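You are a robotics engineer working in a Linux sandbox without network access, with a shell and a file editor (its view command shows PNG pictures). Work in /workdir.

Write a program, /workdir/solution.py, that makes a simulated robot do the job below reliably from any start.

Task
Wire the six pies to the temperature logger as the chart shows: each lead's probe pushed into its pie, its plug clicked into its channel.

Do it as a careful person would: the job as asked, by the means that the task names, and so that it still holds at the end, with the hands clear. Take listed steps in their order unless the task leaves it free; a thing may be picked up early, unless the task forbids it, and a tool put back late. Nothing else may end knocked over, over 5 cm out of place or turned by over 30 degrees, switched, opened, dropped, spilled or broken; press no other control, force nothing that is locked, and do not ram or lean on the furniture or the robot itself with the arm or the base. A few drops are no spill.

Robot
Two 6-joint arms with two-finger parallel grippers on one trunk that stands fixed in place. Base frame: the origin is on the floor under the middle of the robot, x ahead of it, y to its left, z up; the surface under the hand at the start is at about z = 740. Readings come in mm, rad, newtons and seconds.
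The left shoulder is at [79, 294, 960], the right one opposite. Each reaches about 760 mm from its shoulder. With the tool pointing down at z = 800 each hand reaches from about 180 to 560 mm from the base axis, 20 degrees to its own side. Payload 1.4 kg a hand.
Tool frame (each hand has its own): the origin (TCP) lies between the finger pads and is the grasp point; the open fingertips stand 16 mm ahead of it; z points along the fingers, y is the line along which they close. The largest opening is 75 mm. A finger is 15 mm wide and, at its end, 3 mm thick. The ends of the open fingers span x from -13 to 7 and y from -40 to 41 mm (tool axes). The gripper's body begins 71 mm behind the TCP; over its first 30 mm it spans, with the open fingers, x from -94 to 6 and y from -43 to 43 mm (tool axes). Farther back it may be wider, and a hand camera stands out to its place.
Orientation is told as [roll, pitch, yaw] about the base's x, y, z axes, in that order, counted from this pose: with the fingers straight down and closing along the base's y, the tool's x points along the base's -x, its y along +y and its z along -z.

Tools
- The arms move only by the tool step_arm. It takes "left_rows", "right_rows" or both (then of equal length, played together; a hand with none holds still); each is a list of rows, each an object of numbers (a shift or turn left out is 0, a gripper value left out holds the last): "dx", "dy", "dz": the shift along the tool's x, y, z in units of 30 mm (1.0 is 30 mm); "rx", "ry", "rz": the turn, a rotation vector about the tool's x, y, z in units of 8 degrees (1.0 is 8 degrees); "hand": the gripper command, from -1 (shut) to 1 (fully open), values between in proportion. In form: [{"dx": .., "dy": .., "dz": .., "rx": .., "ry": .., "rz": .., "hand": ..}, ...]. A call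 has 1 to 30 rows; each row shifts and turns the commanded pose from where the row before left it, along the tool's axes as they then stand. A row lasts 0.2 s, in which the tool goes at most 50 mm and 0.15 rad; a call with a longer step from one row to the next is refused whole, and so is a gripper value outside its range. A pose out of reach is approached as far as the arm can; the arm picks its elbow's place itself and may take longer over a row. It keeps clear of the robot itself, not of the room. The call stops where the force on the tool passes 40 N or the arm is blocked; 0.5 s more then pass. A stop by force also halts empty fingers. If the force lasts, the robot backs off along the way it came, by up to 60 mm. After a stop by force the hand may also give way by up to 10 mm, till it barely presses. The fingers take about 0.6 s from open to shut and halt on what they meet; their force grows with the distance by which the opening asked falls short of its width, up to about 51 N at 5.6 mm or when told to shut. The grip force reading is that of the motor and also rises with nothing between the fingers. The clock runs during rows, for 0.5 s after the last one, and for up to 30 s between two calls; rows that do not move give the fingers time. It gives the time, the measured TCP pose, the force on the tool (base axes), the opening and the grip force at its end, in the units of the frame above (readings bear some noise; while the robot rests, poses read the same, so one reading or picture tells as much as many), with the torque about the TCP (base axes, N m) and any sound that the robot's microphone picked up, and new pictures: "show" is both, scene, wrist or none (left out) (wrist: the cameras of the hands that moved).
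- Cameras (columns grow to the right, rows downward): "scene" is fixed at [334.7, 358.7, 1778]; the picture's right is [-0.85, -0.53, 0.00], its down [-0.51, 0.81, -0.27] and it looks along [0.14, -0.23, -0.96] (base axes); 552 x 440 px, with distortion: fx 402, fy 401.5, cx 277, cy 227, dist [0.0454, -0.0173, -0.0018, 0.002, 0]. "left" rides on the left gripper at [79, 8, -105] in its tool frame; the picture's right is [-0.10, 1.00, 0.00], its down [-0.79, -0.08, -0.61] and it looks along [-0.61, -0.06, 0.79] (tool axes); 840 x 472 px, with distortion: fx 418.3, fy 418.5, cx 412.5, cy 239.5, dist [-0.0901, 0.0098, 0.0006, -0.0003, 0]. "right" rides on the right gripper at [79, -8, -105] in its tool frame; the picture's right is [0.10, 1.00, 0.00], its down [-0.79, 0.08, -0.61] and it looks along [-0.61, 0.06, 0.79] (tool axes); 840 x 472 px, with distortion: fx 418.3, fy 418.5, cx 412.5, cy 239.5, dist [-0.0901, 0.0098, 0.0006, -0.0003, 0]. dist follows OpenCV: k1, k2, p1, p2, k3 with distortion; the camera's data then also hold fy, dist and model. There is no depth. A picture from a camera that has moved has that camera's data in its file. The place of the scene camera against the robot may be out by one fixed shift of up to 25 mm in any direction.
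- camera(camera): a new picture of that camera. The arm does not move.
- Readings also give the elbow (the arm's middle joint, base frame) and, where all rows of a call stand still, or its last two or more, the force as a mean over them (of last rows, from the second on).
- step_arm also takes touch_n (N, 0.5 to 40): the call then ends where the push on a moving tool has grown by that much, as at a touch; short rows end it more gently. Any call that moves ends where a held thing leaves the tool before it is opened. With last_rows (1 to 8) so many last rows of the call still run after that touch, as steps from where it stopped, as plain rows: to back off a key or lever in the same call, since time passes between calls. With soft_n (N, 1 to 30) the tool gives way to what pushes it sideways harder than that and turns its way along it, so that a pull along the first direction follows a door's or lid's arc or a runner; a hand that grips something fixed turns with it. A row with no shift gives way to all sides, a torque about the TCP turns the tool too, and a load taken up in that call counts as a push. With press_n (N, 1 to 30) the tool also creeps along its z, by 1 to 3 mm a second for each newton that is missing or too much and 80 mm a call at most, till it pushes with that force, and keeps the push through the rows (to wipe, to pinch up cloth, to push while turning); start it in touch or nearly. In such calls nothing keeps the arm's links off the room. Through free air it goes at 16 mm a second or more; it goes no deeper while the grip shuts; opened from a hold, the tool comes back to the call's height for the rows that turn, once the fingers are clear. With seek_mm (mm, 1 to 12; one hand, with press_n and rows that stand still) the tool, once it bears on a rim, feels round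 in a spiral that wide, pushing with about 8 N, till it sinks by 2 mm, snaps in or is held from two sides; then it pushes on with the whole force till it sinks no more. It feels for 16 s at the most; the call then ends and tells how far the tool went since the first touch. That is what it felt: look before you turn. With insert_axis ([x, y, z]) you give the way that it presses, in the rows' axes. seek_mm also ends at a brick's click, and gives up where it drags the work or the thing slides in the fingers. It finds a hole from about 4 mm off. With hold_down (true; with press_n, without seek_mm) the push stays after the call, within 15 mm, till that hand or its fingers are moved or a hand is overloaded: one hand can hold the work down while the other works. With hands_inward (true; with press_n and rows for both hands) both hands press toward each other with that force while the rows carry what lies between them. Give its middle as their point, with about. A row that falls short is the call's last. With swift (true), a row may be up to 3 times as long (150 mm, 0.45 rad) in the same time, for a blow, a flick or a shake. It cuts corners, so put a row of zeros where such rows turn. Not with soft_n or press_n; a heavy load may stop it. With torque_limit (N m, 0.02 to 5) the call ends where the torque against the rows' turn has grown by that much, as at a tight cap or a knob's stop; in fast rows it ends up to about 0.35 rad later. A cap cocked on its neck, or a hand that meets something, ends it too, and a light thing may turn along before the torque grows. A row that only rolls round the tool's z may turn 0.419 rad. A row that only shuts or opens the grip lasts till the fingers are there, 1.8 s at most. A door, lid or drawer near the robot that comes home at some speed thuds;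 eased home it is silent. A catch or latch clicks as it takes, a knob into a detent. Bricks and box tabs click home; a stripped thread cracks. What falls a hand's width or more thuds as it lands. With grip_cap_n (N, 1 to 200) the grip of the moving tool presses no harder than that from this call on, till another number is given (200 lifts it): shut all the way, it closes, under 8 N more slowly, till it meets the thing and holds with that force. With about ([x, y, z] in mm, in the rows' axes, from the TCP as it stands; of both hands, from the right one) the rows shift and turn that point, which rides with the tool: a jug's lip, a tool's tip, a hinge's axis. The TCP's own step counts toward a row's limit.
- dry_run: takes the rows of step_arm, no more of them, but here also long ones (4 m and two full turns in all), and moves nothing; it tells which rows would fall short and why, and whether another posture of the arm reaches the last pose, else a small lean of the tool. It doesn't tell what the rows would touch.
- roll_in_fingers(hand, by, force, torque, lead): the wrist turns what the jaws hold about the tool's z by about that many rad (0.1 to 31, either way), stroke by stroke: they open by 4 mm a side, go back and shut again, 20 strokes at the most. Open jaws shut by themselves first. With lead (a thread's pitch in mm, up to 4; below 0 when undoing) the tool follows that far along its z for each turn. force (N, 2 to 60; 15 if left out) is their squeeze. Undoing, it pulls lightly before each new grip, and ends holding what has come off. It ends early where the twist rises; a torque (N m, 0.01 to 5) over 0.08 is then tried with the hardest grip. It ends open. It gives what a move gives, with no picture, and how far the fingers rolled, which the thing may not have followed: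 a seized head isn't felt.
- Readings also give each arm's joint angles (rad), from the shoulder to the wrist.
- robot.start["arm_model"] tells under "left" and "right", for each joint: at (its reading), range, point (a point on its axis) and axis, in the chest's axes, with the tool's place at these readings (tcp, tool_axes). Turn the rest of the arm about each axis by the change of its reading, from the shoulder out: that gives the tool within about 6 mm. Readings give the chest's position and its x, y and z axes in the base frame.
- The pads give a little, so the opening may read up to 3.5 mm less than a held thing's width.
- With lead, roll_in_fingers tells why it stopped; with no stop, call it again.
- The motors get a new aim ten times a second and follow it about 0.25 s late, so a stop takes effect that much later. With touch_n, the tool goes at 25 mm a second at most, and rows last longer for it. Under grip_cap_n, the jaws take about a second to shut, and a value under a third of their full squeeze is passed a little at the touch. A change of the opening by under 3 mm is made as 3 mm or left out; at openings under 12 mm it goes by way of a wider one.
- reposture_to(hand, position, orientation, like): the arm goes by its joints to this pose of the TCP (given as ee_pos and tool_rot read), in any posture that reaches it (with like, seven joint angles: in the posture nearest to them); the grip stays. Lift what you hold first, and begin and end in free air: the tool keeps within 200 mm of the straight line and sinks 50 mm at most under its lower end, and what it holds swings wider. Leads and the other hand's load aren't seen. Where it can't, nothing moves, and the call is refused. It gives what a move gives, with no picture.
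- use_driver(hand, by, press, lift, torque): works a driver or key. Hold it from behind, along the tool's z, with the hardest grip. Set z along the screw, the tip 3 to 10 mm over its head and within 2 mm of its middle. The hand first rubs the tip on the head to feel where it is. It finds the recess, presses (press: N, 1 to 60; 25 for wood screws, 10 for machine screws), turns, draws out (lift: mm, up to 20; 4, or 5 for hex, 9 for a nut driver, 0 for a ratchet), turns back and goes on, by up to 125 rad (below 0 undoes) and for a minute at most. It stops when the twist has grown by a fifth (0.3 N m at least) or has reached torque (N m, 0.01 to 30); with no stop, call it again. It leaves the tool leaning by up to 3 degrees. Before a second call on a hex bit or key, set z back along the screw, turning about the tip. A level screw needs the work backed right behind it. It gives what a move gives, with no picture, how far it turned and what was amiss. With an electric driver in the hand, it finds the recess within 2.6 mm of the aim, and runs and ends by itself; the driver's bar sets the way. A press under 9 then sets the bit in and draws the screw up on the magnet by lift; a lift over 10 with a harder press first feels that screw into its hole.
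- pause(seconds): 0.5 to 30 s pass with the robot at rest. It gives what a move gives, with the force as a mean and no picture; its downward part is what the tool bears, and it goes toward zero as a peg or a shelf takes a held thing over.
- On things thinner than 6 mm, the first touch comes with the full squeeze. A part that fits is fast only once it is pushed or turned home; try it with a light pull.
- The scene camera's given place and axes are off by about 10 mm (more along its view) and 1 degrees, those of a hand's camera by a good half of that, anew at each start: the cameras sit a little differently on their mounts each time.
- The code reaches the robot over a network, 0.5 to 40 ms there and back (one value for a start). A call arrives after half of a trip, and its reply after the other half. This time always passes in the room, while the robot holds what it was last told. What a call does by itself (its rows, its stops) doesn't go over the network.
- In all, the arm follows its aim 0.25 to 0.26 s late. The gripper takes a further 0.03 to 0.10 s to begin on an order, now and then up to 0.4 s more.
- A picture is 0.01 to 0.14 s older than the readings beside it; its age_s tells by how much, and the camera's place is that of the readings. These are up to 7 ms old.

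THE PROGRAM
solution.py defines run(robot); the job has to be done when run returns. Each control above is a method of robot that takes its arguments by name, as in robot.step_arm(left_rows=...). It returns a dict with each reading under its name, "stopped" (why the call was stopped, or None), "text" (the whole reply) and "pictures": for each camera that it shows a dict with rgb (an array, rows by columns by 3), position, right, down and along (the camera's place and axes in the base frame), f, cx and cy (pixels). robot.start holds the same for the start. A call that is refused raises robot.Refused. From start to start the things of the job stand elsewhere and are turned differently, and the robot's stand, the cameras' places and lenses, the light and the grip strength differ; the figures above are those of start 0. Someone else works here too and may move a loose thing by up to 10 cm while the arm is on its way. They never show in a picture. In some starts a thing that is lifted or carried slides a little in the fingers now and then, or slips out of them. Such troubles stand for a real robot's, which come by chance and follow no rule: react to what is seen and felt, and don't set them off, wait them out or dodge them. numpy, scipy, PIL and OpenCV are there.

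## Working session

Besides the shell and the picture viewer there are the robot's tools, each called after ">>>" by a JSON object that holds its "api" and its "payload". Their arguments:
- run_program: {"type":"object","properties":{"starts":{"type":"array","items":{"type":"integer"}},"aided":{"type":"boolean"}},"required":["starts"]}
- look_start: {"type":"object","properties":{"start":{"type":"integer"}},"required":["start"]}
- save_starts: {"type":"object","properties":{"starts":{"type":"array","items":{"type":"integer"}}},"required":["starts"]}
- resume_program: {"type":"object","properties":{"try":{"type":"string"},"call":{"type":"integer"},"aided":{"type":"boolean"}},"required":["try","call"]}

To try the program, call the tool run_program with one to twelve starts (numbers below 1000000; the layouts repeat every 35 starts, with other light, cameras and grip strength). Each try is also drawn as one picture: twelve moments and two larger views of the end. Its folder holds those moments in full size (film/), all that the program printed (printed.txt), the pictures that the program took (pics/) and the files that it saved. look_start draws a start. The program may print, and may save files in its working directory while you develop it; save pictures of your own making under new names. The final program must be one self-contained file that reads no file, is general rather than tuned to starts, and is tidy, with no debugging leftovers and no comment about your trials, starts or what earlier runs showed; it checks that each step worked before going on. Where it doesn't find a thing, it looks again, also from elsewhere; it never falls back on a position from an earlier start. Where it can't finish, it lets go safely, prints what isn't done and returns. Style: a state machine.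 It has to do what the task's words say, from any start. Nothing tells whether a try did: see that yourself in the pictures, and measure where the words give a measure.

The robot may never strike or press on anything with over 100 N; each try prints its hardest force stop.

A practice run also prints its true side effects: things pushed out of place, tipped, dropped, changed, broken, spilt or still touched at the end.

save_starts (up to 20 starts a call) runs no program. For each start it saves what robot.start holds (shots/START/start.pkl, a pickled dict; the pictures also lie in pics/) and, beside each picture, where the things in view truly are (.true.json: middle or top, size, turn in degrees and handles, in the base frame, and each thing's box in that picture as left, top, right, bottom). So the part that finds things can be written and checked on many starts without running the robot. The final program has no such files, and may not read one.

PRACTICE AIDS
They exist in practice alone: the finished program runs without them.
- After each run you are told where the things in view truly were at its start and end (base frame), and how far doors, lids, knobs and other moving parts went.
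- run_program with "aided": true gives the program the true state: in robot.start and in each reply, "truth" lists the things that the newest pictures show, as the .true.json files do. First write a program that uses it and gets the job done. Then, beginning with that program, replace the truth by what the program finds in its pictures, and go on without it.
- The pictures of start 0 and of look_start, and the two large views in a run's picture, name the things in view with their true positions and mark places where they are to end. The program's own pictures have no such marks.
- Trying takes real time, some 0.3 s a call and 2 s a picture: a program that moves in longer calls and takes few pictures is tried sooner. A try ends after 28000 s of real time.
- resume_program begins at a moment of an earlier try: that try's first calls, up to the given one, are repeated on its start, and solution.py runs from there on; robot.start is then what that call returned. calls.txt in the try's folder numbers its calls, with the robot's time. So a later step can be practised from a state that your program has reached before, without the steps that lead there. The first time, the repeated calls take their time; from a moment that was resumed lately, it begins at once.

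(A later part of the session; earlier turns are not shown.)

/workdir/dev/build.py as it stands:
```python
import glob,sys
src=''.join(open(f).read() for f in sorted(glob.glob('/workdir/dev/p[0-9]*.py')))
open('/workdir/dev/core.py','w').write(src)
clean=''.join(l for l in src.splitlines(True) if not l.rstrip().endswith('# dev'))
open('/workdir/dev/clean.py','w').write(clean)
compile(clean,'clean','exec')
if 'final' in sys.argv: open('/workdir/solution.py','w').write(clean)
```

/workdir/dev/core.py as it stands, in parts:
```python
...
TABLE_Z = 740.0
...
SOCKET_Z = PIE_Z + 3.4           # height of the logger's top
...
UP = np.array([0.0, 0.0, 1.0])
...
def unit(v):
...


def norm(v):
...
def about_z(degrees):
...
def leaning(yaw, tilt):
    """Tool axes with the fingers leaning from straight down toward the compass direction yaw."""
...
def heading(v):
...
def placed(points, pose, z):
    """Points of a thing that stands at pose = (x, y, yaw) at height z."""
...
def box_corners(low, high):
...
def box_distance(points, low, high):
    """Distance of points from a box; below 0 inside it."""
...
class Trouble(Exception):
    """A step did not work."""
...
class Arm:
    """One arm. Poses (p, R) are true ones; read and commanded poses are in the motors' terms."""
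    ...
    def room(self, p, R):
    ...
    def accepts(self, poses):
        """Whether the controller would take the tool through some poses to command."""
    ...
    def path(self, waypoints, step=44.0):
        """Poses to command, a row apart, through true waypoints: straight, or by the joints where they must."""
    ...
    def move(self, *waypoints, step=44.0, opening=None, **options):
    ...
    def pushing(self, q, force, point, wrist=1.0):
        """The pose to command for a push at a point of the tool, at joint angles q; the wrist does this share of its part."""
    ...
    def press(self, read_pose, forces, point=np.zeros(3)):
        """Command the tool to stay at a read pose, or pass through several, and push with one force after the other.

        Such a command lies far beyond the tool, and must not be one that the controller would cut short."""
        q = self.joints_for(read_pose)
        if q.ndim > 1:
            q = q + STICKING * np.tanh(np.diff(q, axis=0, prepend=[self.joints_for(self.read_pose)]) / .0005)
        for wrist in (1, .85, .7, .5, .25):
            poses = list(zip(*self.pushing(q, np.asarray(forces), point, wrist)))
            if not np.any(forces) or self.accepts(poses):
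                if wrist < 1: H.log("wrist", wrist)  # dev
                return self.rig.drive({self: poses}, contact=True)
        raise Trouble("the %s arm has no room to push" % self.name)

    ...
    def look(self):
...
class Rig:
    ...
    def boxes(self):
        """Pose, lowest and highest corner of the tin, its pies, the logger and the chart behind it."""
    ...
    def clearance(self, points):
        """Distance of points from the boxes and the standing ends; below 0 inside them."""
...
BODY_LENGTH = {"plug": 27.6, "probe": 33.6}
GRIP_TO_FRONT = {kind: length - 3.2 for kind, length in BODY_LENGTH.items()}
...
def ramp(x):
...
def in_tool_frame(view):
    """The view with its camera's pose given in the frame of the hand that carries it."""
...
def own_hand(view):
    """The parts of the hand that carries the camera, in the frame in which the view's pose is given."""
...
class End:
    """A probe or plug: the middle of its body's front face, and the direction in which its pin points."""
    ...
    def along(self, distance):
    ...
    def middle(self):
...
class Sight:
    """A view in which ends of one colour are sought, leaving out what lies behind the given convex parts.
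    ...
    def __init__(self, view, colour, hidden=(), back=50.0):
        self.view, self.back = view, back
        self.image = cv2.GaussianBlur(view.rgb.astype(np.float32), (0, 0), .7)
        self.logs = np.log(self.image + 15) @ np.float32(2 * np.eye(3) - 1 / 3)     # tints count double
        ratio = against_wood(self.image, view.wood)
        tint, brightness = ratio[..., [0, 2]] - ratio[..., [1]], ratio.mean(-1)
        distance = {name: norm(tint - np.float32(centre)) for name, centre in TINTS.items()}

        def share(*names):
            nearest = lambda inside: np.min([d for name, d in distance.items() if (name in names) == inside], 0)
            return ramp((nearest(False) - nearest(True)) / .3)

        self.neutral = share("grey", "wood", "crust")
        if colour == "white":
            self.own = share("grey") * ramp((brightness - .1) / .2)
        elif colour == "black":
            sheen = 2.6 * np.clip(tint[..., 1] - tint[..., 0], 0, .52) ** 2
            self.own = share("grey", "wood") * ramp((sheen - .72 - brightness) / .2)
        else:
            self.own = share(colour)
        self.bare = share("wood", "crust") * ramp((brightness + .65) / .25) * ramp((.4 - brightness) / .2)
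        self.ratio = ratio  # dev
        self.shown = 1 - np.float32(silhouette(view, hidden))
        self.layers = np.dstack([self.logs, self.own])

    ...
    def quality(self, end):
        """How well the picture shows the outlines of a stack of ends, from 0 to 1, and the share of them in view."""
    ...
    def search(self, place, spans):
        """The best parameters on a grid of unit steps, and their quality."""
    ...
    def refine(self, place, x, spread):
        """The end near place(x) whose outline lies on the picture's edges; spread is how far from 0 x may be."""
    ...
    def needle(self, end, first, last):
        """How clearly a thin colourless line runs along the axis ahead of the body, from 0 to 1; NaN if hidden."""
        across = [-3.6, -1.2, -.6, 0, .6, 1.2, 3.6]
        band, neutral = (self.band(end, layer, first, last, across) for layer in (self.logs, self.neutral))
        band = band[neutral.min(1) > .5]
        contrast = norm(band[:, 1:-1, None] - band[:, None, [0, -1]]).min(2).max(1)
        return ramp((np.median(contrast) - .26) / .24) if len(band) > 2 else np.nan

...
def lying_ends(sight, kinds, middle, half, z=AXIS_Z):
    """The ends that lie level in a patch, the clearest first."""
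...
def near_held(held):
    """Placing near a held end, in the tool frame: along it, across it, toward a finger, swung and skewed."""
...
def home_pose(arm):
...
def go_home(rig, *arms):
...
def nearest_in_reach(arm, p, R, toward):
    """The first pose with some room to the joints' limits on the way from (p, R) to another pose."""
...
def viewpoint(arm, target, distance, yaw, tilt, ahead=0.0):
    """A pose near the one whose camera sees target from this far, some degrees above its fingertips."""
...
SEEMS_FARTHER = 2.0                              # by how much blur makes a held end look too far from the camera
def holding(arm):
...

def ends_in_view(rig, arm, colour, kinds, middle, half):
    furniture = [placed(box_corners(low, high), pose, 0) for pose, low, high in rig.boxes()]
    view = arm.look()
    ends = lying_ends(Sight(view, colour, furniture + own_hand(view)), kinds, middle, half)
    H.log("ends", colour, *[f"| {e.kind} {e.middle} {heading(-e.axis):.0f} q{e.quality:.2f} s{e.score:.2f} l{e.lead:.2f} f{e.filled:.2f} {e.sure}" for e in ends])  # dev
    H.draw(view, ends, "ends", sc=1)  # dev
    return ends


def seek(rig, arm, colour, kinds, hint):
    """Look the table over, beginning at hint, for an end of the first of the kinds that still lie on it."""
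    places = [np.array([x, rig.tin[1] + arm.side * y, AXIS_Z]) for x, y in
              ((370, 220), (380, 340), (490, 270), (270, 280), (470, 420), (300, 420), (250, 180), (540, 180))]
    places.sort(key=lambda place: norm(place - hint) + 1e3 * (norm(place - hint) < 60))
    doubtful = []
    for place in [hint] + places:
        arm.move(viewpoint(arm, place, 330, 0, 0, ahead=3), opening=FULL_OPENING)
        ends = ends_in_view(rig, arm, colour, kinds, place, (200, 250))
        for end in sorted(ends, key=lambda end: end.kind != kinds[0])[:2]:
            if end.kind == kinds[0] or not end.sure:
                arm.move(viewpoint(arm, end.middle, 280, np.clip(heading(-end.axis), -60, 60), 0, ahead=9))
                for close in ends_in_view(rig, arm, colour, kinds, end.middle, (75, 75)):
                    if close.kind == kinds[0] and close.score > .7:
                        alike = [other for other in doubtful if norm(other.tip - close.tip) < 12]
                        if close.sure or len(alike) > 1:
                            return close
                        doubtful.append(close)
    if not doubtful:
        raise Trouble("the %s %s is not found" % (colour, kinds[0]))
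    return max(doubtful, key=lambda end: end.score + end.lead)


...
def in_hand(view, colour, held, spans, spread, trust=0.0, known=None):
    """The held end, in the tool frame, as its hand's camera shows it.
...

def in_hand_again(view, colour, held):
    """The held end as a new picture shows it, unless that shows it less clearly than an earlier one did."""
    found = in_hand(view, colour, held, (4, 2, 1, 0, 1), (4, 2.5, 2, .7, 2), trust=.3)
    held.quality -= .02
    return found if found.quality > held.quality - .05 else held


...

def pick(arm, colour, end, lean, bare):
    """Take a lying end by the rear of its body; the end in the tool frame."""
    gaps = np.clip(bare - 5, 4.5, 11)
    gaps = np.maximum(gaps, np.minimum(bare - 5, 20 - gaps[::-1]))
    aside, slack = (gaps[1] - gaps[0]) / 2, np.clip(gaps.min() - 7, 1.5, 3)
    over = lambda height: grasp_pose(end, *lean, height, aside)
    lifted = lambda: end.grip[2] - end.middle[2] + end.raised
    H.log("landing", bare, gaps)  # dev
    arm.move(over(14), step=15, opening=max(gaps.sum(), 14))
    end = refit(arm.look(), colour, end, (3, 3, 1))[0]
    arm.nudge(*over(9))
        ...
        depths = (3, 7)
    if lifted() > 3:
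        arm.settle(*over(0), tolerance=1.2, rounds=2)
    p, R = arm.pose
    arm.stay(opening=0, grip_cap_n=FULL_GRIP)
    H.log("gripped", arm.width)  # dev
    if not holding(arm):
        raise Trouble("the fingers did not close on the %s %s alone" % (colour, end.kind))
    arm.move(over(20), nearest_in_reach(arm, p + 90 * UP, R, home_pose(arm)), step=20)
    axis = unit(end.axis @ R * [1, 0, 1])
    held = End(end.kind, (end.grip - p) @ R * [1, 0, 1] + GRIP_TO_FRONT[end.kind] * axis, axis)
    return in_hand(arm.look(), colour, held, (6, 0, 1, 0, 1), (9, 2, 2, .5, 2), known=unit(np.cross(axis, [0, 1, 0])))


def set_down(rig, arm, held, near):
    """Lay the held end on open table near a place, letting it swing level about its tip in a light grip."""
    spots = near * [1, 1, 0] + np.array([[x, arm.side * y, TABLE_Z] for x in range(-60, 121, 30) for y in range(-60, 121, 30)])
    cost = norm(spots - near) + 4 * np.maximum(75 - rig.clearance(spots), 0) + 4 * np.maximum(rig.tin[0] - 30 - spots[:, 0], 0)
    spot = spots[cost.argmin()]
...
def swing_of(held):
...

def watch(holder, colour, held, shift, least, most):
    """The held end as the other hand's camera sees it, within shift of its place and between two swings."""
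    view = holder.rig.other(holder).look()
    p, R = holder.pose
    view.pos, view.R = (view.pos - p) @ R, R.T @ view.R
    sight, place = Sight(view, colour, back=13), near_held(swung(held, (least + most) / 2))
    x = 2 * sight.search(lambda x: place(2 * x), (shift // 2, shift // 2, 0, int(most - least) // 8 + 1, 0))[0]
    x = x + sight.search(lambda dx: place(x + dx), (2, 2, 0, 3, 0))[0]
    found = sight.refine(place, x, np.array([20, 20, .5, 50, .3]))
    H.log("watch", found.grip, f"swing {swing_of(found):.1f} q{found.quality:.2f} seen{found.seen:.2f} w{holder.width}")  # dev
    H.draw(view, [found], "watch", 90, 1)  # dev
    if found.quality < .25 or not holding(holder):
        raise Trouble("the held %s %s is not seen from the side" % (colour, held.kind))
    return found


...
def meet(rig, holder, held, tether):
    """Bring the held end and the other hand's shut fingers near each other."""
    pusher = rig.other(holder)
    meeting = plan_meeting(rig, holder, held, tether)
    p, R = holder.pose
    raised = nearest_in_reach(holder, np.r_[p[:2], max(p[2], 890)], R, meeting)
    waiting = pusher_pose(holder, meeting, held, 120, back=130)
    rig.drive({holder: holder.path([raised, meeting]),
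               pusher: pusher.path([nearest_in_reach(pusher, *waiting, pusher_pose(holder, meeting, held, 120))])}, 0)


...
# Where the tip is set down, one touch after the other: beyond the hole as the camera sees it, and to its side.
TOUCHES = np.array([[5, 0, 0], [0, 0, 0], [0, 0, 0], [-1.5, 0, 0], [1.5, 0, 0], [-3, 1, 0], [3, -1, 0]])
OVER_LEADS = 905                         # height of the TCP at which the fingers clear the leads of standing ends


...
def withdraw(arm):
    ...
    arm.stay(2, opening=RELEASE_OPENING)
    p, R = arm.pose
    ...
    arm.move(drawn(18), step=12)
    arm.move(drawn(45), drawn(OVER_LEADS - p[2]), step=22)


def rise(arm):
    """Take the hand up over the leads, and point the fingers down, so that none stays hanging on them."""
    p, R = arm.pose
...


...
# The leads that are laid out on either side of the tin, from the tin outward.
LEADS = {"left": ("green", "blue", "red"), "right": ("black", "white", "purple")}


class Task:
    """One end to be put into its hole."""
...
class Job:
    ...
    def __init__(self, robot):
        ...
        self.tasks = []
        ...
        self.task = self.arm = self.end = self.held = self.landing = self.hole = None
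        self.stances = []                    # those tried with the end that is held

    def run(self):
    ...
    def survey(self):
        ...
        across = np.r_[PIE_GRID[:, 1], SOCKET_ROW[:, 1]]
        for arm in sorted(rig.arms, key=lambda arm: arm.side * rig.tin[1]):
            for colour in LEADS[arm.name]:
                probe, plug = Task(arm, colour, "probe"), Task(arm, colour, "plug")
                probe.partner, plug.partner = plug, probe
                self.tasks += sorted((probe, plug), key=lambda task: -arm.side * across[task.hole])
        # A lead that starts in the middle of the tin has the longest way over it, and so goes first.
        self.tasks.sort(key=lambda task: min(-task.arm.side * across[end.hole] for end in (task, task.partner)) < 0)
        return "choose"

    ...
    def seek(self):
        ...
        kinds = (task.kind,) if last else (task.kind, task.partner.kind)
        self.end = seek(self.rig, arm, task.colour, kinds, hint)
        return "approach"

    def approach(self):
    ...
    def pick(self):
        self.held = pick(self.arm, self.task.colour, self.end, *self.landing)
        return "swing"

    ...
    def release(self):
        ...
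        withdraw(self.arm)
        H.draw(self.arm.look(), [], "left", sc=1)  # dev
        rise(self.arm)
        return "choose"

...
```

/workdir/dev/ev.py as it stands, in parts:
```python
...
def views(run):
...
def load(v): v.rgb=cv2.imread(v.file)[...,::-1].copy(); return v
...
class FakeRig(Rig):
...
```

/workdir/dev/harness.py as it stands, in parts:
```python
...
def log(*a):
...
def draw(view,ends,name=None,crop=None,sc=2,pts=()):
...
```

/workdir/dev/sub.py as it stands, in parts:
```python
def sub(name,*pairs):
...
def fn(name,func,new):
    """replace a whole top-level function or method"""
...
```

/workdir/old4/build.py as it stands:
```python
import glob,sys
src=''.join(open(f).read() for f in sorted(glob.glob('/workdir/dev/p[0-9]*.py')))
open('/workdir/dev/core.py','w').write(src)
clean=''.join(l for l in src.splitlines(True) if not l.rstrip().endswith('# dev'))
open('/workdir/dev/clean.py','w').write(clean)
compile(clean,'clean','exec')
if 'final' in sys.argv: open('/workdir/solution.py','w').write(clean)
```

```bash
cd /workdir; cat dev/sub.py | head -20; cat > tmp/e1.py <<'E'
import sys; sys.path.insert(0,'/workdir/dev')
from sub import *
# --- press falls back to less force
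sub('p2','''        for wrist in (1, .85, .7, .5, .25):
            poses = list(zip(*self.pushing(q, np.asarray(forces), point, wrist)))
            if not np.any(forces) or self.accepts(poses):
                if wrist < 1: H.log("wrist", wrist)  # dev
''','''        for wrist, share in ((1, 1), (.85, 1), (.7, 1), (.5, 1), (.25, 1), (.5, .8), (.5, .6), (.5, .4)):
            poses = list(zip(*self.pushing(q, share * np.asarray(forces), point, wrist)))
            if not np.any(forces) or self.accepts(poses):
                if wrist < 1: H.log("wrist", wrist, share)  # dev
''')
# --- needle needs table or crust beside it
sub('p3','''        self.neutral = share("grey", "wood", "crust")
''','''        self.neutral, self.warm = share("grey", "wood", "crust"), share("wood", "crust")
''')
sub('p3','''        self.bare = share("wood", "crust") * ramp(''','''        self.bare = self.warm * ramp(''')
sub('p3','''        band, neutral = (self.band(end, layer, first, last, across) for layer in (self.logs, self.neutral))
        band = band[neutral.min(1) > .5]
''','''        band, neutral, warm = (self.band(end, layer, first, last, across) for layer in (self.logs, self.neutral, self.warm))
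        band = band[(neutral.min(1) > .5) & (warm.max(1) > .5)]
''')
# --- seek
sub('p5','''                arm.move(viewpoint(arm, end.middle, 280, np.clip(heading(-end.axis), -60, 60), 0, ahead=9))
''','''                ahead = np.interp(end.middle[0], (250, 300), (18, 9))     # so that the robot's frame hides no pin
                arm.move(viewpoint(arm, end.middle, 280, np.clip(heading(-end.axis), -60, 60), 0, ahead))
''')
sub('p5','''    ends = lying_ends(Sight(view, colour, furniture + own_hand(view)), kinds, middle, half)
''','''    ends = lying_ends(Sight(view, colour, furniture + own_hand(view)), kinds, middle, half)
    for end in ends:
        end.pinned = len(ends) > 1 and any(runs_underneath(rig, other) for other in ends[:2])
''')
sub('p5','''def ends_in_view(''','''def runs_underneath(rig, end):
    """Whether the lead, which is laid out as a hairpin, runs well under the logger behind this end."""
    strand = end.along(-BODY_LENGTH[end.kind] - np.arange(0, 190, 10))
    strand[:, 2] = (TABLE_Z + SOCKET_Z) / 2
    H.log("underneath", rig.clearance(strand).min().round())  # dev
    return rig.clearance(strand).min() < -16


def ends_in_view(''')
fn('p5','in_hand','''def in_hand(view, colour, held, spans, spread, trust=0.0, known=None, least=.2):
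    """The held end, in the tool frame, as its hand's camera shows it with at least some quality.

    Its size tells its distance only roughly, so that gets the given trust. For the rest the end
    keeps its expected distance or, if a known direction is given, its expected place along that."""
    view = in_tool_frame(view)
    sight, place = Sight(view, colour, own_hand(view)), near_held(held)
    found = sight.refine(place, sight.search(place, spans)[0], np.array(spread))
    H.draw(view, [found], "hand", 100)  # dev
    if not holding(view) or found.quality < least:
        raise Trouble("the %s %s is not in the fingers" % (colour, held.kind))
    found.gain = found.quality - sight.quality(place(np.zeros((1, 5))))[0][0]
    ray = unit(found.tip - view.pos)
    known = ray if known is None else known
    farther = (found.grip - held.grip) @ known / (ray @ known)
    found.front = found.front - ray * ((1 - trust) * farther + trust * SEEMS_FARTHER)
    H.log("in hand", found.grip, f"swing {swing_of(found):.1f} skew {found.axis[1] * 57:.1f} farther {farther:.1f} q{found.quality:.2f} gain{found.gain:.2f} seen{found.seen:.2f} w{view.width} needle {sight.needle(found, 17, 30):.2f}")  # dev
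    return found
''')
fn('p5','in_hand_again','''def in_hand_again(view, colour, held):
    """The held end as it was known, unless a new picture shows clearly that it has slipped."""
    found = in_hand(view, colour, held, (4, 2, 1, 0, 1), (4, 2.5, 2, .7, 2), least=-1)
    H.log("slipped" if found.gain > .08 + max(held.quality - found.quality, 0) else "as before", found.tip - held.tip)  # dev
    return found if found.gain > .08 + max(held.quality - found.quality, 0) else held
''')
sub('p5','''def pick(arm, colour, end, lean, bare):
    """Take a lying end by the rear of its body; the end in the tool frame."""
''','''def tow_clear(rig, arm):
    """Draw the lead of the held end out from under the logger: low, outward and to the rear, so that it peels off."""
    R = leaning(-45 * arm.side, 20)
    way = placed(np.array([[-20, 290, 0], [50, 340, 0], [80, 385, 0]]) * [1, arm.side, 1], rig.logger, TABLE_Z + 45)
    arm.move(*(nearest_in_reach(arm, p, R, (p - [150, 0, 0], R)) for p in way), step=14)


def pick(rig, arm, colour, end, lean, bare, pinned):
    """Take a lying end by the rear of its body; the end in the tool frame."""
''')
sub('p5','''    arm.move(over(20), nearest_in_reach(arm, p + 90 * UP, R, home_pose(arm)), step=20)
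    axis = unit(end.axis @ R * [1, 0, 1])
    held = End(end.kind, (end.grip - p) @ R * [1, 0, 1] + GRIP_TO_FRONT[end.kind] * axis, axis)
''','''    axis = unit(end.axis @ R * [1, 0, 1])
    held = End(end.kind, (end.grip - p) @ R * [1, 0, 1] + GRIP_TO_FRONT[end.kind] * axis, axis)
    way_up = [over(20)]
    if pinned:
        arm.move(way_up.pop(), step=20)
        tow_clear(rig, arm)
        p, R = arm.pose
    arm.move(*way_up, nearest_in_reach(arm, np.r_[p[:2], TABLE_Z + 106], R, home_pose(arm)), step=20)
''')
# --- meeting: gently
sub('p6','holder.path([raised, meeting]),','holder.path([raised, meeting], step=24),')
sub('p6','''seen{found.seen:.2f} w{holder.width}")  # dev''','''seen{found.seen:.2f} w{holder.width} line {line(sight, found):.2f}")  # dev''')
sub('p6','''def watch(''','''def line(sight, end):  # dev
    band = sight.band(end, sight.logs, 18, 30, [-3.6, -1.2, -.6, 0, .6, 1.2, 3.6])  # dev
    return np.median(norm(band[:, 1:-1, None] - band[:, None, [0, -1]]).min(2).max(1)) if len(band) else np.nan  # dev
def watch(''')
# --- leaving
sub('p7','''TOUCHES = np.array([[5, 0, 0], [0, 0, 0], [0, 0, 0], [-1.5, 0, 0], [1.5, 0, 0], [-3, 1, 0], [3, -1, 0]])
OVER_LEADS = 905                         # height of the TCP at which the fingers clear the leads of standing ends
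''','''TOUCHES = np.array([[5, 0, 0], [0, 0, 0], [0, 0, 0], [-2, 0, 0], [2, 0, 0], [-4, 1, 0], [-6, 0, 0], [4, -1, 0]])
OVER_ENDS, OVER_LEADS = 915, 1020        # heights of the TCP that clear the standing ends, and any loop of their leads
''')
sub('p7','arm.move(drawn(45), drawn(OVER_LEADS - p[2]), step=22)','arm.move(drawn(45), drawn(OVER_ENDS - p[2]), step=22)')
fn('p7','rise','''def rise(arm, height):
    """Take the hand up to a height, and somewhat back along its fingers, so that a lead on them slips off their tips."""
    p, R = arm.pose
    way = UP - R[:, 2]
    easy = np.r_[arm.base[:2] + 280 * unit((p - arm.base)[:2]), height], leaning(heading(np.cross(R[:, 1], UP)), 25)
    arm.move(nearest_in_reach(arm, p + way * max(height - p[2], 0) / way[2], R, easy), step=22)
''')
sub('p8','''        H.draw(self.arm.look(), [], "left", sc=1)  # dev
        rise(self.arm)
''','''        rise(self.arm, OVER_LEADS)
        H.draw(self.arm.look(), [], "left", sc=1)  # dev
''')
sub('p8','''        rise(arm)
        set_down(''','''        rise(arm, OVER_ENDS)
        set_down(''')
sub('p8','''        rise(arm)
        go_home(rig)''','''        rise(arm, OVER_LEADS)
        go_home(rig)''')
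sub('p8','''LEADS = {"left": ("green", "blue", "red"), "right": ("black", "white", "purple")}
''','''LEADS = {"left": ("green", "blue", "red"), "right": ("black", "white", "purple")}
# The order of the work. The blue lead crosses the most sockets, so it comes last.
ORDER = "black", "white", "purple", "green", "red", "blue"
''')
sub('p8','''        for arm in sorted(rig.arms, key=lambda arm: arm.side * rig.tin[1]):
            for colour in LEADS[arm.name]:
                probe, plug = Task(arm, colour, "probe"), Task(arm, colour, "plug")
                probe.partner, plug.partner = plug, probe
                self.tasks += sorted((probe, plug), key=lambda task: -arm.side * across[task.hole])
        # A lead that starts in the middle of the tin has the longest way over it, and so goes first.
        self.tasks.sort(key=lambda task: min(-task.arm.side * across[end.hole] for end in (task, task.partner)) < 0)
''','''        for colour in ORDER:
            arm = rig.left if colour in LEADS["left"] else rig.right
            probe, plug = Task(arm, colour, "probe"), Task(arm, colour, "plug")
            probe.partner, plug.partner = plug, probe
            # The end whose hole is nearer to the lead's side goes first: it drags the other end least.
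            self.tasks += sorted((probe, plug), key=lambda task: -arm.side * across[task.hole])
''')
sub('p8','''        self.end = seek(self.rig, arm, task.colour, kinds, hint)
''','''        self.end = seek(self.rig, arm, task.colour, kinds, hint)
        self.pinned = self.end.pinned and not last
''')
sub('p8','self.held = pick(self.arm, self.task.colour, self.end, *self.landing)','self.held = pick(self.rig, self.arm, self.task.colour, self.end, *self.landing, self.pinned)')
sub('p8','''        self.stances = []                    # those tried with the end that is held
''','''        self.pinned = False                  # whether the lead of the end that is sought runs under the logger
        self.stances = []                    # those tried with the end that is held
''')
E
python3 tmp/e1.py && python3 dev/build.py; cat solution.py
```

```text
def sub(name,*pairs):
    import glob
    f=glob.glob(f'/workdir/dev/{name}_*.py')[0]; s=open(f).read()
    for a,b in zip(pairs[::2],pairs[1::2]):
        assert s.count(a)==1,(name,s.count(a),a)
        s=s.replace(a,b)
    open(f,'w').write(s)
def fn(name,func,new):
    """replace a whole top-level function or method"""
    import glob,re
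    f=glob.glob(f'/workdir/dev/{name}_*.py')[0]; s=open(f).read()
    m=re.search(r'^( *)def '+func+r'\(',s,re.M); ind=m.group(1)
    e=re.search(r'\n\n+(?= {0,%d}[^ \n])'%len(ind),s[m.start():])
    end=m.start()+e.start() if e else len(s.rstrip('\n'))
    open(f,'w').write(s[:m.start()]+new.strip('\n')+s[end:])
import sys; sys.path.insert(0,'/workdir/dev')
from core import *
import harness as H
H.STOP=lambda job: job.state=='choose' and (sum(t.failures for t in job.tasks)>=4 or H.ROBOT.t>1080)
```

```bash
cd /workdir; grep -c "tow_clear\|OVER_ENDS" dev/core.py; cat > dev/t48.py <<'E'
import sys; sys.path.insert(0,'dev')
from ev import *
from multiprocessing import Pool
H.log=lambda *a:None
def work(run):
    out=[]
    for v in views(run):
        p=v.tag.split('_')
        if p[-1]!='seek' or not v.truth: continue
        T={t['name'].split()[1]:t for t in v.truth if t['name'].split()[0]==p[0] and t['name'].endswith(('plug','probe')) and t['centre'][2]<760}
        if not T: continue
        load(v); rig=FakeRig(v); rig.standing=set()
        furn=[placed(box_corners(lo,hi),pose,0) for pose,lo,hi in rig.boxes()]
        mid=np.mean([t['centre'] for t in T.values()],0)
        es=lying_ends(Sight(v,p[0],furn+own_hand(v)),tuple(T) if len(T)==1 else('plug','probe'),mid,(90,90))
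        for e in es:
            k=min(T,key=lambda k:norm(np.array(T[k]['centre'])-e.middle))
            out.append((run,v.n,p[0],k,e.kind==k,bool(e.sure),len(T)==2 and runs_underneath(rig,e)))
    return out
runs=[d[5:] for d in glob.glob('runs/031_start*')]+['025_start4','027_start35']
R=sum(Pool(6).map(work,runs),[])
import collections
print(collections.Counter((r[4],r[5]) for r in R)); print([r[:4]+r[5:6] for r in R if not r[4]][:12]); print(sorted({(r[0],r[2],r[3]) for r in R if r[6]}))
E
python3 dev/t48.py; python3 - <<'E'
import sys; sys.path.insert(0,'/workdir/dev')
from ev import *
H.log=lambda *a:None
class M(Exception): pass
def fake(self,*w,**k): self.log.append((w[-1][0].round(),round(np.degrees(np.arccos(-w[-1][1][2,2]))),[round(float(self.room(*x)),2) for x in w]))
Arm.move=fake
for run in ('031_start92','027_start41','027_start45','031_start89'):
    out=[]
    for f in sorted(glob.glob(f'runs/{run}/ck/*_release.pkl'),key=lambda f:int(f.split('/')[-1].split('_')[0])):
        job=pickle.load(open(f,'rb')); a=job.arm; a.log=[]; rise(a,OVER_LEADS); out.append(a.log[0])
    print(run,'min z',min(o[0][2] for o in out),'min room',min(o[2][0] for o in out),'min x',min(o[0][0] for o in out))
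    a=job.rig.left; a.log=[]; tow_clear(job.rig,a); print('  tow',a.log)
E
```

```text
5
Counter({(True, True): 425, (True, False): 47, (False, False): 21, (False, True): 4})
[('031_start90', 964, 'red', 'plug', False), ('031_start90', 970, 'red', 'plug', False), ('031_start90', 976, 'red', 'plug', False), ('031_start90', 1005, 'red', 'plug', False), ('031_start90', 1011, 'red', 'plug', False), ('031_start90', 1021, 'red', 'probe', False), ('031_start94', 712, 'white', 'plug', False), ('031_start94', 927, 'white', 'plug', False), ('031_start88', 69, 'black', 'plug', False), ('031_start93', 69, 'black', 'plug', False), ('031_start99', 219, 'white', 'probe', False), ('031_start99', 233, 'white', 'probe', False)]
[('031_start100', 'black', 'probe'), ('031_start84', 'green', 'probe'), ('031_start89', 'green', 'plug'), ('031_start89', 'green', 'probe'), ('031_start90', 'green', 'probe'), ('031_start90', 'red', 'plug'), ('031_start92', 'black', 'probe'), ('031_start94', 'black', 'probe'), ('031_start99', 'green', 'plug'), ('031_start99', 'green', 'probe')]
031_start92 min z 1020.0 min room 0.3 min x 216.0
  tow [(array([500., 308., 785.]), 20, [0.72, 0.74, 0.65])]
027_start41 min z 1020.0 min room 0.33 min x 353.0
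  tow [(array([555., 511., 785.]), 20, [0.34, 0.17, 0.13])]
027_start45 min z 1020.0 min room 0.38 min x 300.0
  tow [(array([529., 546., 785.]), 20, [0.52, 0.15, 0.19])]
031_start89 min z 1020.0 min room 0.48 min x 254.0
  tow [(array([546., 387., 785.]), 20, [0.8, 0.59, 0.45])]
```

```bash
cd /workdir; cat > tmp/e2.py <<'E'
import sys; sys.path.insert(0,'/workdir/dev')
from sub import *
fn('p5','runs_underneath','''def runs_underneath(rig, end):
    """Whether the lead, which is laid out as a hairpin, runs well under the logger behind this end."""
    pose, low, high = rig.boxes()[2]
    strand = (end.along(-BODY_LENGTH[end.kind] - np.arange(0, 190, 10)) - np.r_[pose[:2], 0]) @ about_z(pose[2])
    end.deep = -box_distance(strand[:, :2], low[:2], high[:2]).min()  # dev
    H.log("underneath", round(end.deep))  # dev
    return end.sure and box_distance(strand[:, :2], low[:2], high[:2]).min() < -16
''')
E
python3 tmp/e2.py; python3 dev/build.py; sed -i 's/len(T)==2 and runs_underneath(rig,e)))/len(T)==2 and (runs_underneath(rig,e) or True) and e.sure and e.deep>0 and round(e.deep)))/; s/print(sorted({(r\[0\],r\[2\],r\[3\]) for r in R if r\[6\]}))/print([(r[0][-5:],r[1],r[2][:3],r[3][:2],r[6]) for r in R if r[6]]); print([r[:4] for r in R if not r[4] and r[5]])/' dev/t48.py; python3 dev/t48.py | tail -2
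```

```text
[('art90', 1019, 'red', 'pl', 28), ('art94', 62, 'bla', 'pr', 15), ('art94', 64, 'bla', 'pr', 14), ('art94', 89, 'bla', 'pr', 19), ('art94', 91, 'bla', 'pr', 18), ('art92', 66, 'bla', 'pl', 6), ('art92', 66, 'bla', 'pr', 35), ('art92', 68, 'bla', 'pl', 6), ('art92', 68, 'bla', 'pr', 35), ('art89', 513, 'gre', 'pl', 20), ('art89', 515, 'gre', 'pl', 23), ('art89', 634, 'gre', 'pr', 44), ('art84', 288, 'gre', 'pr', 21), ('art84', 290, 'gre', 'pr', 16), ('art84', 388, 'gre', 'pr', 45), ('art84', 390, 'gre', 'pr', 44), ('art84', 412, 'gre', 'pr', 44), ('art84', 414, 'gre', 'pr', 44), ('rt100', 66, 'bla', 'pr', 28), ('rt100', 68, 'bla', 'pr', 31), ('art35', 224, 'bla', 'pr', 10)]
[('031_start98', 683, 'blue', 'probe'), ('031_start98', 685, 'blue', 'probe'), ('027_start35', 405, 'white', 'probe'), ('027_start35', 547, 'purple', 'probe')]
```

```bash
cd /workdir; python3 - <<'E'
import sys; sys.path.insert(0,'dev')
from ev import *
fs=[]
for run,n in (('031_start92',66),('031_start100',66),('031_start94',62)):
    v=[v for v in views(run) if v.n==n][0]
    print(v.logger,[(t['name'],t['centre'],t.get('yaw'),t.get('corners')) for t in v.truth if t['name'] in('black lead','black probe')]); fs.append(v.file)
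import os; os.system('python3 dev/mont.py tmp/m1.png 3 .7 '+' '.join(fs))
E
```

```text
[419.7 -76.8  -0. ] [('black lead', [448.0, -242.0, 743.0], None, [[360.0, -267.0, 746.0], [528.0, -268.0, 742.0], [527.0, -233.0, 742.0], [344.0, -232.0, 746.0]]), ('black probe', [314.0, -252.0, 746.0], -57.0, None)]
[527.8 -81.8  -3.6] [('black lead', [507.0, -254.0, 742.0], None, [[405.0, -263.0, 746.0], [418.0, -299.0, 746.0], [591.0, -256.0, 742.0], [581.0, -222.0, 742.0]]), ('black probe', [373.0, -280.0, 746.0], -61.0, None)]
[473.5 -55.4   0.5] [('black lead', [465.0, -236.0, 743.0], None, [[364.0, -246.0, 746.0], [376.0, -283.0, 746.0], [548.0, -234.0, 742.0], [536.0, -198.0, 742.0]]), ('black probe', [332.0, -262.0, 746.0], -64.0, None)]
```

View /workdir/tmp/m1.png

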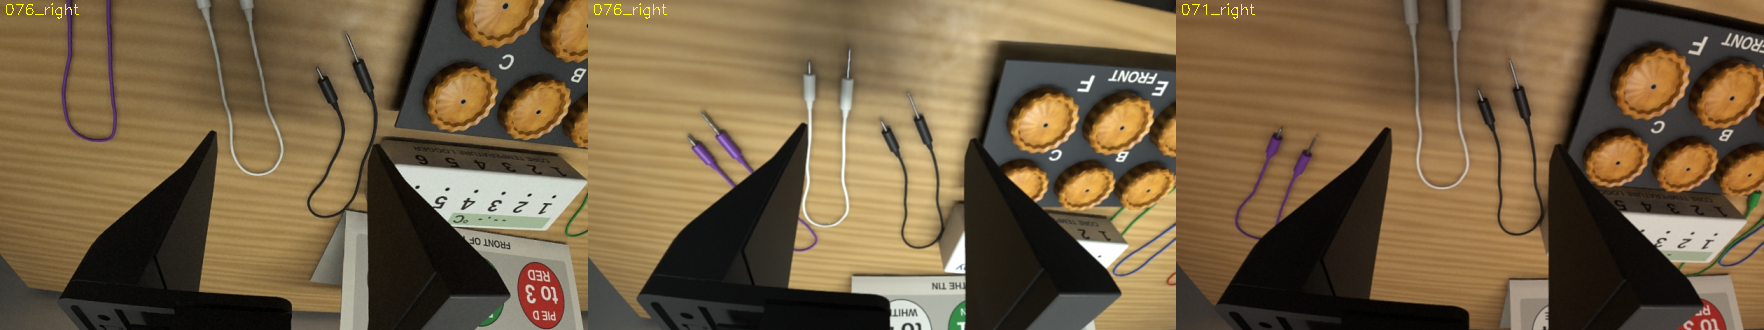

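```bash
cd /workdir; wc -l dev/p*.py; cat dev/p5_pick.py
```

```text
   317 dev/p1_geom.py
   381 dev/p2_arm.py
   295 dev/p3_ends.py
   260 dev/p4_survey.py
   239 dev/p5_pick.py
   122 dev/p6_pivot.py
   221 dev/p7_insert.py
   182 dev/p8_job.py
    13 dev/plot.py
  2030 total


# ---------------------------------------------------------------- finding and picking up an end

GRIP = np.array([-.4, 0, 16 - BODY_RADIUS])      # where the axis of a held end passes between the pads
LIGHT_GRIP, FULL_GRIP = 3, 200
RELEASE_OPENING = 22
SEEMS_FARTHER = 2.0                              # by how much blur makes a held end look too far from the camera


def holding(arm):
    return 8.5 < arm.width < 13.5


def hand_points(width):
    """Points all over a gripper and its camera, in the tool frame."""
    parts = hand_parts(width) + [box_corners((58, -25, -130), (100, 25, -90))]
    share = np.linspace(0, .5, 4)[:, None, None, None]
    points = np.vstack([(share * part[:, None] + (1 - share) * part[None]).reshape(-1, 3) for part in parts])
    return points[np.unique(np.round(points / 4), axis=0, return_index=True)[1]]


def hand_clearance(rig, p, R, opening):
    return rig.clearance(p[..., None, :] + hand_points(opening) @ inverse(R)).min(-1)


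def runs_underneath(rig, end):
    """Whether the lead, which is laid out as a hairpin, runs well under the logger behind this end."""
    pose, low, high = rig.boxes()[2]
    strand = (end.along(-BODY_LENGTH[end.kind] - np.arange(0, 190, 10)) - np.r_[pose[:2], 0]) @ about_z(pose[2])
    end.deep = -box_distance(strand[:, :2], low[:2], high[:2]).min()  # dev
    H.log("underneath", round(end.deep))  # dev
    return end.sure and box_distance(strand[:, :2], low[:2], high[:2]).min() < -16


def ends_in_view(rig, arm, colour, kinds, middle, half):
    furniture = [placed(box_corners(low, high), pose, 0) for pose, low, high in rig.boxes()]
    view = arm.look()
    ends = lying_ends(Sight(view, colour, furniture + own_hand(view)), kinds, middle, half)
    for end in ends:
        end.pinned = len(ends) > 1 and any(runs_underneath(rig, other) for other in ends[:2])
    H.log("ends", colour, *[f"| {e.kind} {e.middle} {heading(-e.axis):.0f} q{e.quality:.2f} s{e.score:.2f} l{e.lead:.2f} f{e.filled:.2f} {e.sure}" for e in ends])  # dev
    H.draw(view, ends, "ends", sc=1)  # dev
    return ends


def seek(rig, arm, colour, kinds, hint):
    """Look the table over, beginning at hint, for an end of the first of the kinds that still lie on it."""
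    places = [np.array([x, rig.tin[1] + arm.side * y, AXIS_Z]) for x, y in
              ((370, 220), (380, 340), (490, 270), (270, 280), (470, 420), (300, 420), (250, 180), (540, 180))]
    places.sort(key=lambda place: norm(place - hint) + 1e3 * (norm(place - hint) < 60))
    doubtful = []
    for place in [hint] + places:
        arm.move(viewpoint(arm, place, 330, 0, 0, ahead=3), opening=FULL_OPENING)
        ends = ends_in_view(rig, arm, colour, kinds, place, (200, 250))
        for end in sorted(ends, key=lambda end: end.kind != kinds[0])[:2]:
            if end.kind == kinds[0] or not end.sure:
                ahead = np.interp(end.middle[0], (250, 300), (18, 9))     # so that the robot's frame hides no pin
                arm.move(viewpoint(arm, end.middle, 280, np.clip(heading(-end.axis), -60, 60), 0, ahead))
                for close in ends_in_view(rig, arm, colour, kinds, end.middle, (75, 75)):
                    if close.kind == kinds[0] and close.score > .7:
                        alike = [other for other in doubtful if norm(other.tip - close.tip) < 12]
                        if close.sure or len(alike) > 1:
                            return close
                        doubtful.append(close)
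    if not doubtful:
        raise Trouble("the %s %s is not found" % (colour, kinds[0]))
    return max(doubtful, key=lambda end: end.score + end.lead)


def grasp_pose(end, tilt, roll, height=0.0, aside=0.0):
    R = rot(np.multiply.outer(np.radians(roll), end.axis)) @ leaning(heading(-end.axis), tilt)
    return end.grip + R @ ([0, aside, -height] - GRIP), R


def plan_grasp(rig, arm, end):
    """Tilt and roll with which the hand reaches a lying end clear of tin and logger; None if there are none."""
    leans = np.array(list(itertools.product((0, 8, 16, 24, -10), (0, 7, -7, 14, -14, 20, -20))), float)
    tilt, roll = leans.T
    room = np.minimum(*(arm.room(*grasp_pose(end, tilt, roll, height)) for height in (-8, 50)))
    gap = hand_clearance(rig, *grasp_pose(end, tilt, roll), 22)
    cost = np.abs(roll) + .4 * np.abs(tilt) + 5 * np.maximum(0, 5 - gap) + 200 * np.maximum(0, .1 - room) + 1e3 * (room < .01)
    for k in np.argsort(cost)[:12]:
        H.log("grasp plan", leans[k], f"gap {gap[k]:.0f} room {room[k]:.2f} cost {cost[k]:.0f}")  # dev
        if cost[k] < 100 and arm.reaches(*(grasp_pose(end, *leans[k], height) for height in (50, -12))):
            return leans[k]
    return None


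def refit(view, colour, end, spans, table=None):
    """A lying end as a new picture shows it, and that picture's Sight; table is its height, once it has been felt."""
    sight = Sight(view, colour, own_hand(view))
    lying = end.kind, view.on_plane(view.project(end.middle), (table or TABLE_Z) + BODY_RADIUS), heading(end.axis)
    place = level_end(*lying)
    found = sight.refine(place, sight.search(place, spans)[0], np.full(3, 9.0))
    was_pitched = end.axis[2] < 0
    if found.quality < .82 and (was_pitched or table is None):
        place = pitched_end(*lying, view.pos)
        pitched = sight.refine(place, sight.search(place, spans + (2,))[0], np.full(4, 9.0))
        H.log(f"level q{found.quality:.2f} pitched {-pitched.axis[2] * 57:.0f} q{pitched.quality:.2f}")  # dev
        if pitched.axis[2] < -.12 and pitched.quality > found.quality + (.03 if was_pitched else .08):
            found = pitched
    H.log("refit", found.middle - end.middle, f"{heading(-found.axis):.1f} q{found.quality:.2f} seen{found.seen:.2f}")  # dev
    H.draw(view, [found], "refit", 100)  # dev
    if found.quality < .25:
        raise Trouble("the %s %s has moved" % (colour, end.kind))
    return found, sight


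def bare_beside(sight, end):
    """How far the table is bare on either side of the place where a lying end is gripped."""
    across, reaches = np.arange(7.5, 19), []
    for sign in (-1, 1):
        points = end.grip + np.arange(-5, 8)[:, None, None] * end.axis + sign * across[:, None] * np.cross(end.axis, UP)
        points[..., 2] = TABLE_Z + 3
        clutter = sight.view.sample(points, (1 - sight.bare) * sight.shown)[0].mean(0)
        reaches.append(across[np.argmax(np.r_[clutter[:-1] > .3, True])])
    return np.array(reaches)


def in_hand(view, colour, held, spans, spread, trust=0.0, known=None, least=.2):
    """The held end, in the tool frame, as its hand's camera shows it with at least some quality.

    Its size tells its distance only roughly, so that gets the given trust. For the rest the end
    keeps its expected distance or, if a known direction is given, its expected place along that."""
    view = in_tool_frame(view)
    sight, place = Sight(view, colour, own_hand(view)), near_held(held)
    found = sight.refine(place, sight.search(place, spans)[0], np.array(spread))
    H.draw(view, [found], "hand", 100)  # dev
    if not holding(view) or found.quality < least:
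        raise Trouble("the %s %s is not in the fingers" % (colour, held.kind))
    found.gain = found.quality - sight.quality(place(np.zeros((1, 5))))[0][0]
    ray = unit(found.tip - view.pos)
    known = ray if known is None else known
    farther = (found.grip - held.grip) @ known / (ray @ known)
    found.front = found.front - ray * ((1 - trust) * farther + trust * SEEMS_FARTHER)
    H.log("in hand", found.grip, f"swing {swing_of(found):.1f} skew {found.axis[1] * 57:.1f} farther {farther:.1f} q{found.quality:.2f} gain{found.gain:.2f} seen{found.seen:.2f} w{view.width} needle {sight.needle(found, 17, 30):.2f}")  # dev
    return found


def in_hand_again(view, colour, held):
    """The held end as it was known, unless a new picture shows clearly that it has slipped."""
    found = in_hand(view, colour, held, (4, 2, 1, 0, 1), (4, 2.5, 2, .7, 2), least=-1)
    H.log("slipped" if found.gain > .08 + max(held.quality - found.quality, 0) else "as before", found.tip - held.tip)  # dev
    return found if found.gain > .08 + max(held.quality - found.quality, 0) else held


def lower_to_table(arm, p, R, depths):
    """Go down along the fingers past a pose until they bear on the table; its height by the arm's reckoning."""
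    for depth in depths:
        arm.nudge(p + depth * R[:, 2], R, free=depth < 0)
        if depth > 0 and arm.pose[0][2] - p[2] + depth > 2 and arm.force[2] > 1.5:
            break
    p, R = arm.pose
    return p[2] + np.min(np.vstack(hand_parts(arm.width)[:2]) @ R[2])


def approach(rig, arm, colour, end):
    """Bring the hand over a lying end; the end, the hand's lean, and how far the table is bare beside it."""
    lean = plan_grasp(rig, arm, end)
    if lean is None:
        raise Trouble("the %s %s lies where the hand cannot take it" % (colour, end.kind))
    p, R = grasp_pose(end, *lean, 50)
    above = np.r_[p[:2], max(p[2], arm.pose[0][2] - 25)]
    arm.move(*(nearest_in_reach(arm, point, R, (p, R)) for point in (above, p + 14 * end.axis)), opening=34)
    end, sight = refit(arm.look(), colour, end, (8, 8, 2))
    return end, lean, bare_beside(sight, end)


def tow_clear(rig, arm):
    """Draw the lead of the held end out from under the logger: low, outward and to the rear, so that it peels off."""
    R = leaning(-45 * arm.side, 20)
    way = placed(np.array([[-20, 290, 0], [50, 340, 0], [80, 385, 0]]) * [1, arm.side, 1], rig.logger, TABLE_Z + 45)
    arm.move(*(nearest_in_reach(arm, p, R, (p - [150, 0, 0], R)) for p in way), step=14)


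def pick(rig, arm, colour, end, lean, bare, pinned):
    """Take a lying end by the rear of its body; the end in the tool frame."""
    gaps = np.clip(bare - 5, 4.5, 11)
    gaps = np.maximum(gaps, np.minimum(bare - 5, 20 - gaps[::-1]))
    aside, slack = (gaps[1] - gaps[0]) / 2, np.clip(gaps.min() - 7, 1.5, 3)
    over = lambda height: grasp_pose(end, *lean, height, aside)
    lifted = lambda: end.grip[2] - end.middle[2] + end.raised
    H.log("landing", bare, gaps)  # dev
    arm.move(over(14), step=15, opening=max(gaps.sum(), 14))
    end = refit(arm.look(), colour, end, (3, 3, 1))[0]
    arm.nudge(*over(9))
    depths = (-3, 3, 7, 11)
    for again in (True, True, False):
        table = lower_to_table(arm, *over(-lifted()), depths)
        end = refit(arm.look(), colour, end, (4, 4, 1), table)[0]
        p, R = arm.pose
        miss = (end.grip - p) @ R - GRIP + [0, aside, 0]
        H.log("at table", miss, f"table {table:.1f} lifted {lifted():.1f}")  # dev
        if not again or lifted() > 3 or abs(miss[0]) < 1.5 and abs(miss[1]) < slack + 1:
            break
        arm.nudge(*over(2 + max(miss[2], 0)), free=False)
        depths = (3, 7)
    if lifted() > 3:
        arm.settle(*over(0), tolerance=1.2, rounds=2)
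    p, R = arm.pose
    arm.stay(opening=0, grip_cap_n=FULL_GRIP)
    H.log("gripped", arm.width)  # dev
    if not holding(arm):
        raise Trouble("the fingers did not close on the %s %s alone" % (colour, end.kind))
    axis = unit(end.axis @ R * [1, 0, 1])
    held = End(end.kind, (end.grip - p) @ R * [1, 0, 1] + GRIP_TO_FRONT[end.kind] * axis, axis)
    way_up = [over(20)]
    if pinned:
        arm.move(way_up.pop(), step=20)
        tow_clear(rig, arm)
        p, R = arm.pose
    arm.move(*way_up, nearest_in_reach(arm, np.r_[p[:2], TABLE_Z + 106], R, home_pose(arm)), step=20)
    return in_hand(arm.look(), colour, held, (6, 0, 1, 0, 1), (9, 2, 2, .5, 2), known=unit(np.cross(axis, [0, 1, 0])))


def set_down(rig, arm, held, near):
    """Lay the held end on open table near a place, letting it swing level about its tip in a light grip."""
    spots = near * [1, 1, 0] + np.array([[x, arm.side * y, TABLE_Z] for x in range(-60, 121, 30) for y in range(-60, 121, 30)])
    cost = norm(spots - near) + 4 * np.maximum(75 - rig.clearance(spots), 0) + 4 * np.maximum(rig.tin[0] - 30 - spots[:, 0], 0)
    spot = spots[cost.argmin()]
    tilts = np.clip(swing_of(held) - 90, -15, 0) + np.arange(0, 41, 10)
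    Rs = leaning(heading(spot - arm.base) / 2, tilts)
    k = np.argmax(np.minimum(arm.room(spot + 90 * UP, Rs), arm.room(spot, Rs)) > .04)
    R, level = Rs[k], swung(held, 90 + tilts[k])
    tip = spot + R @ (level.tip - level.grip)
    p = tip - R @ held.tip
    above = nearest_in_reach(arm, np.r_[p[:2], 900], R, home_pose(arm))
    arm.move(above, (np.r_[p[:2], max(p[2], TABLE_Z + 16) + 20], R))
    arm.stay(opening=0, grip_cap_n=LIGHT_GRIP)
    for share in np.linspace(0, 1, 6):
        end = swung(held, swing_of(held) + share * (swing_of(level) - swing_of(held)))
        p = tip - R @ end.tip
        arm.nudge(np.r_[p[:2], max(p[2], TABLE_Z + 16)], R, free=False)
        if arm.force[2] > 9:
            break
    arm.relax()
    arm.stay(2, opening=RELEASE_OPENING)
    arm.move((arm.pose[0] + 30 * UP, R), above, step=25)
```

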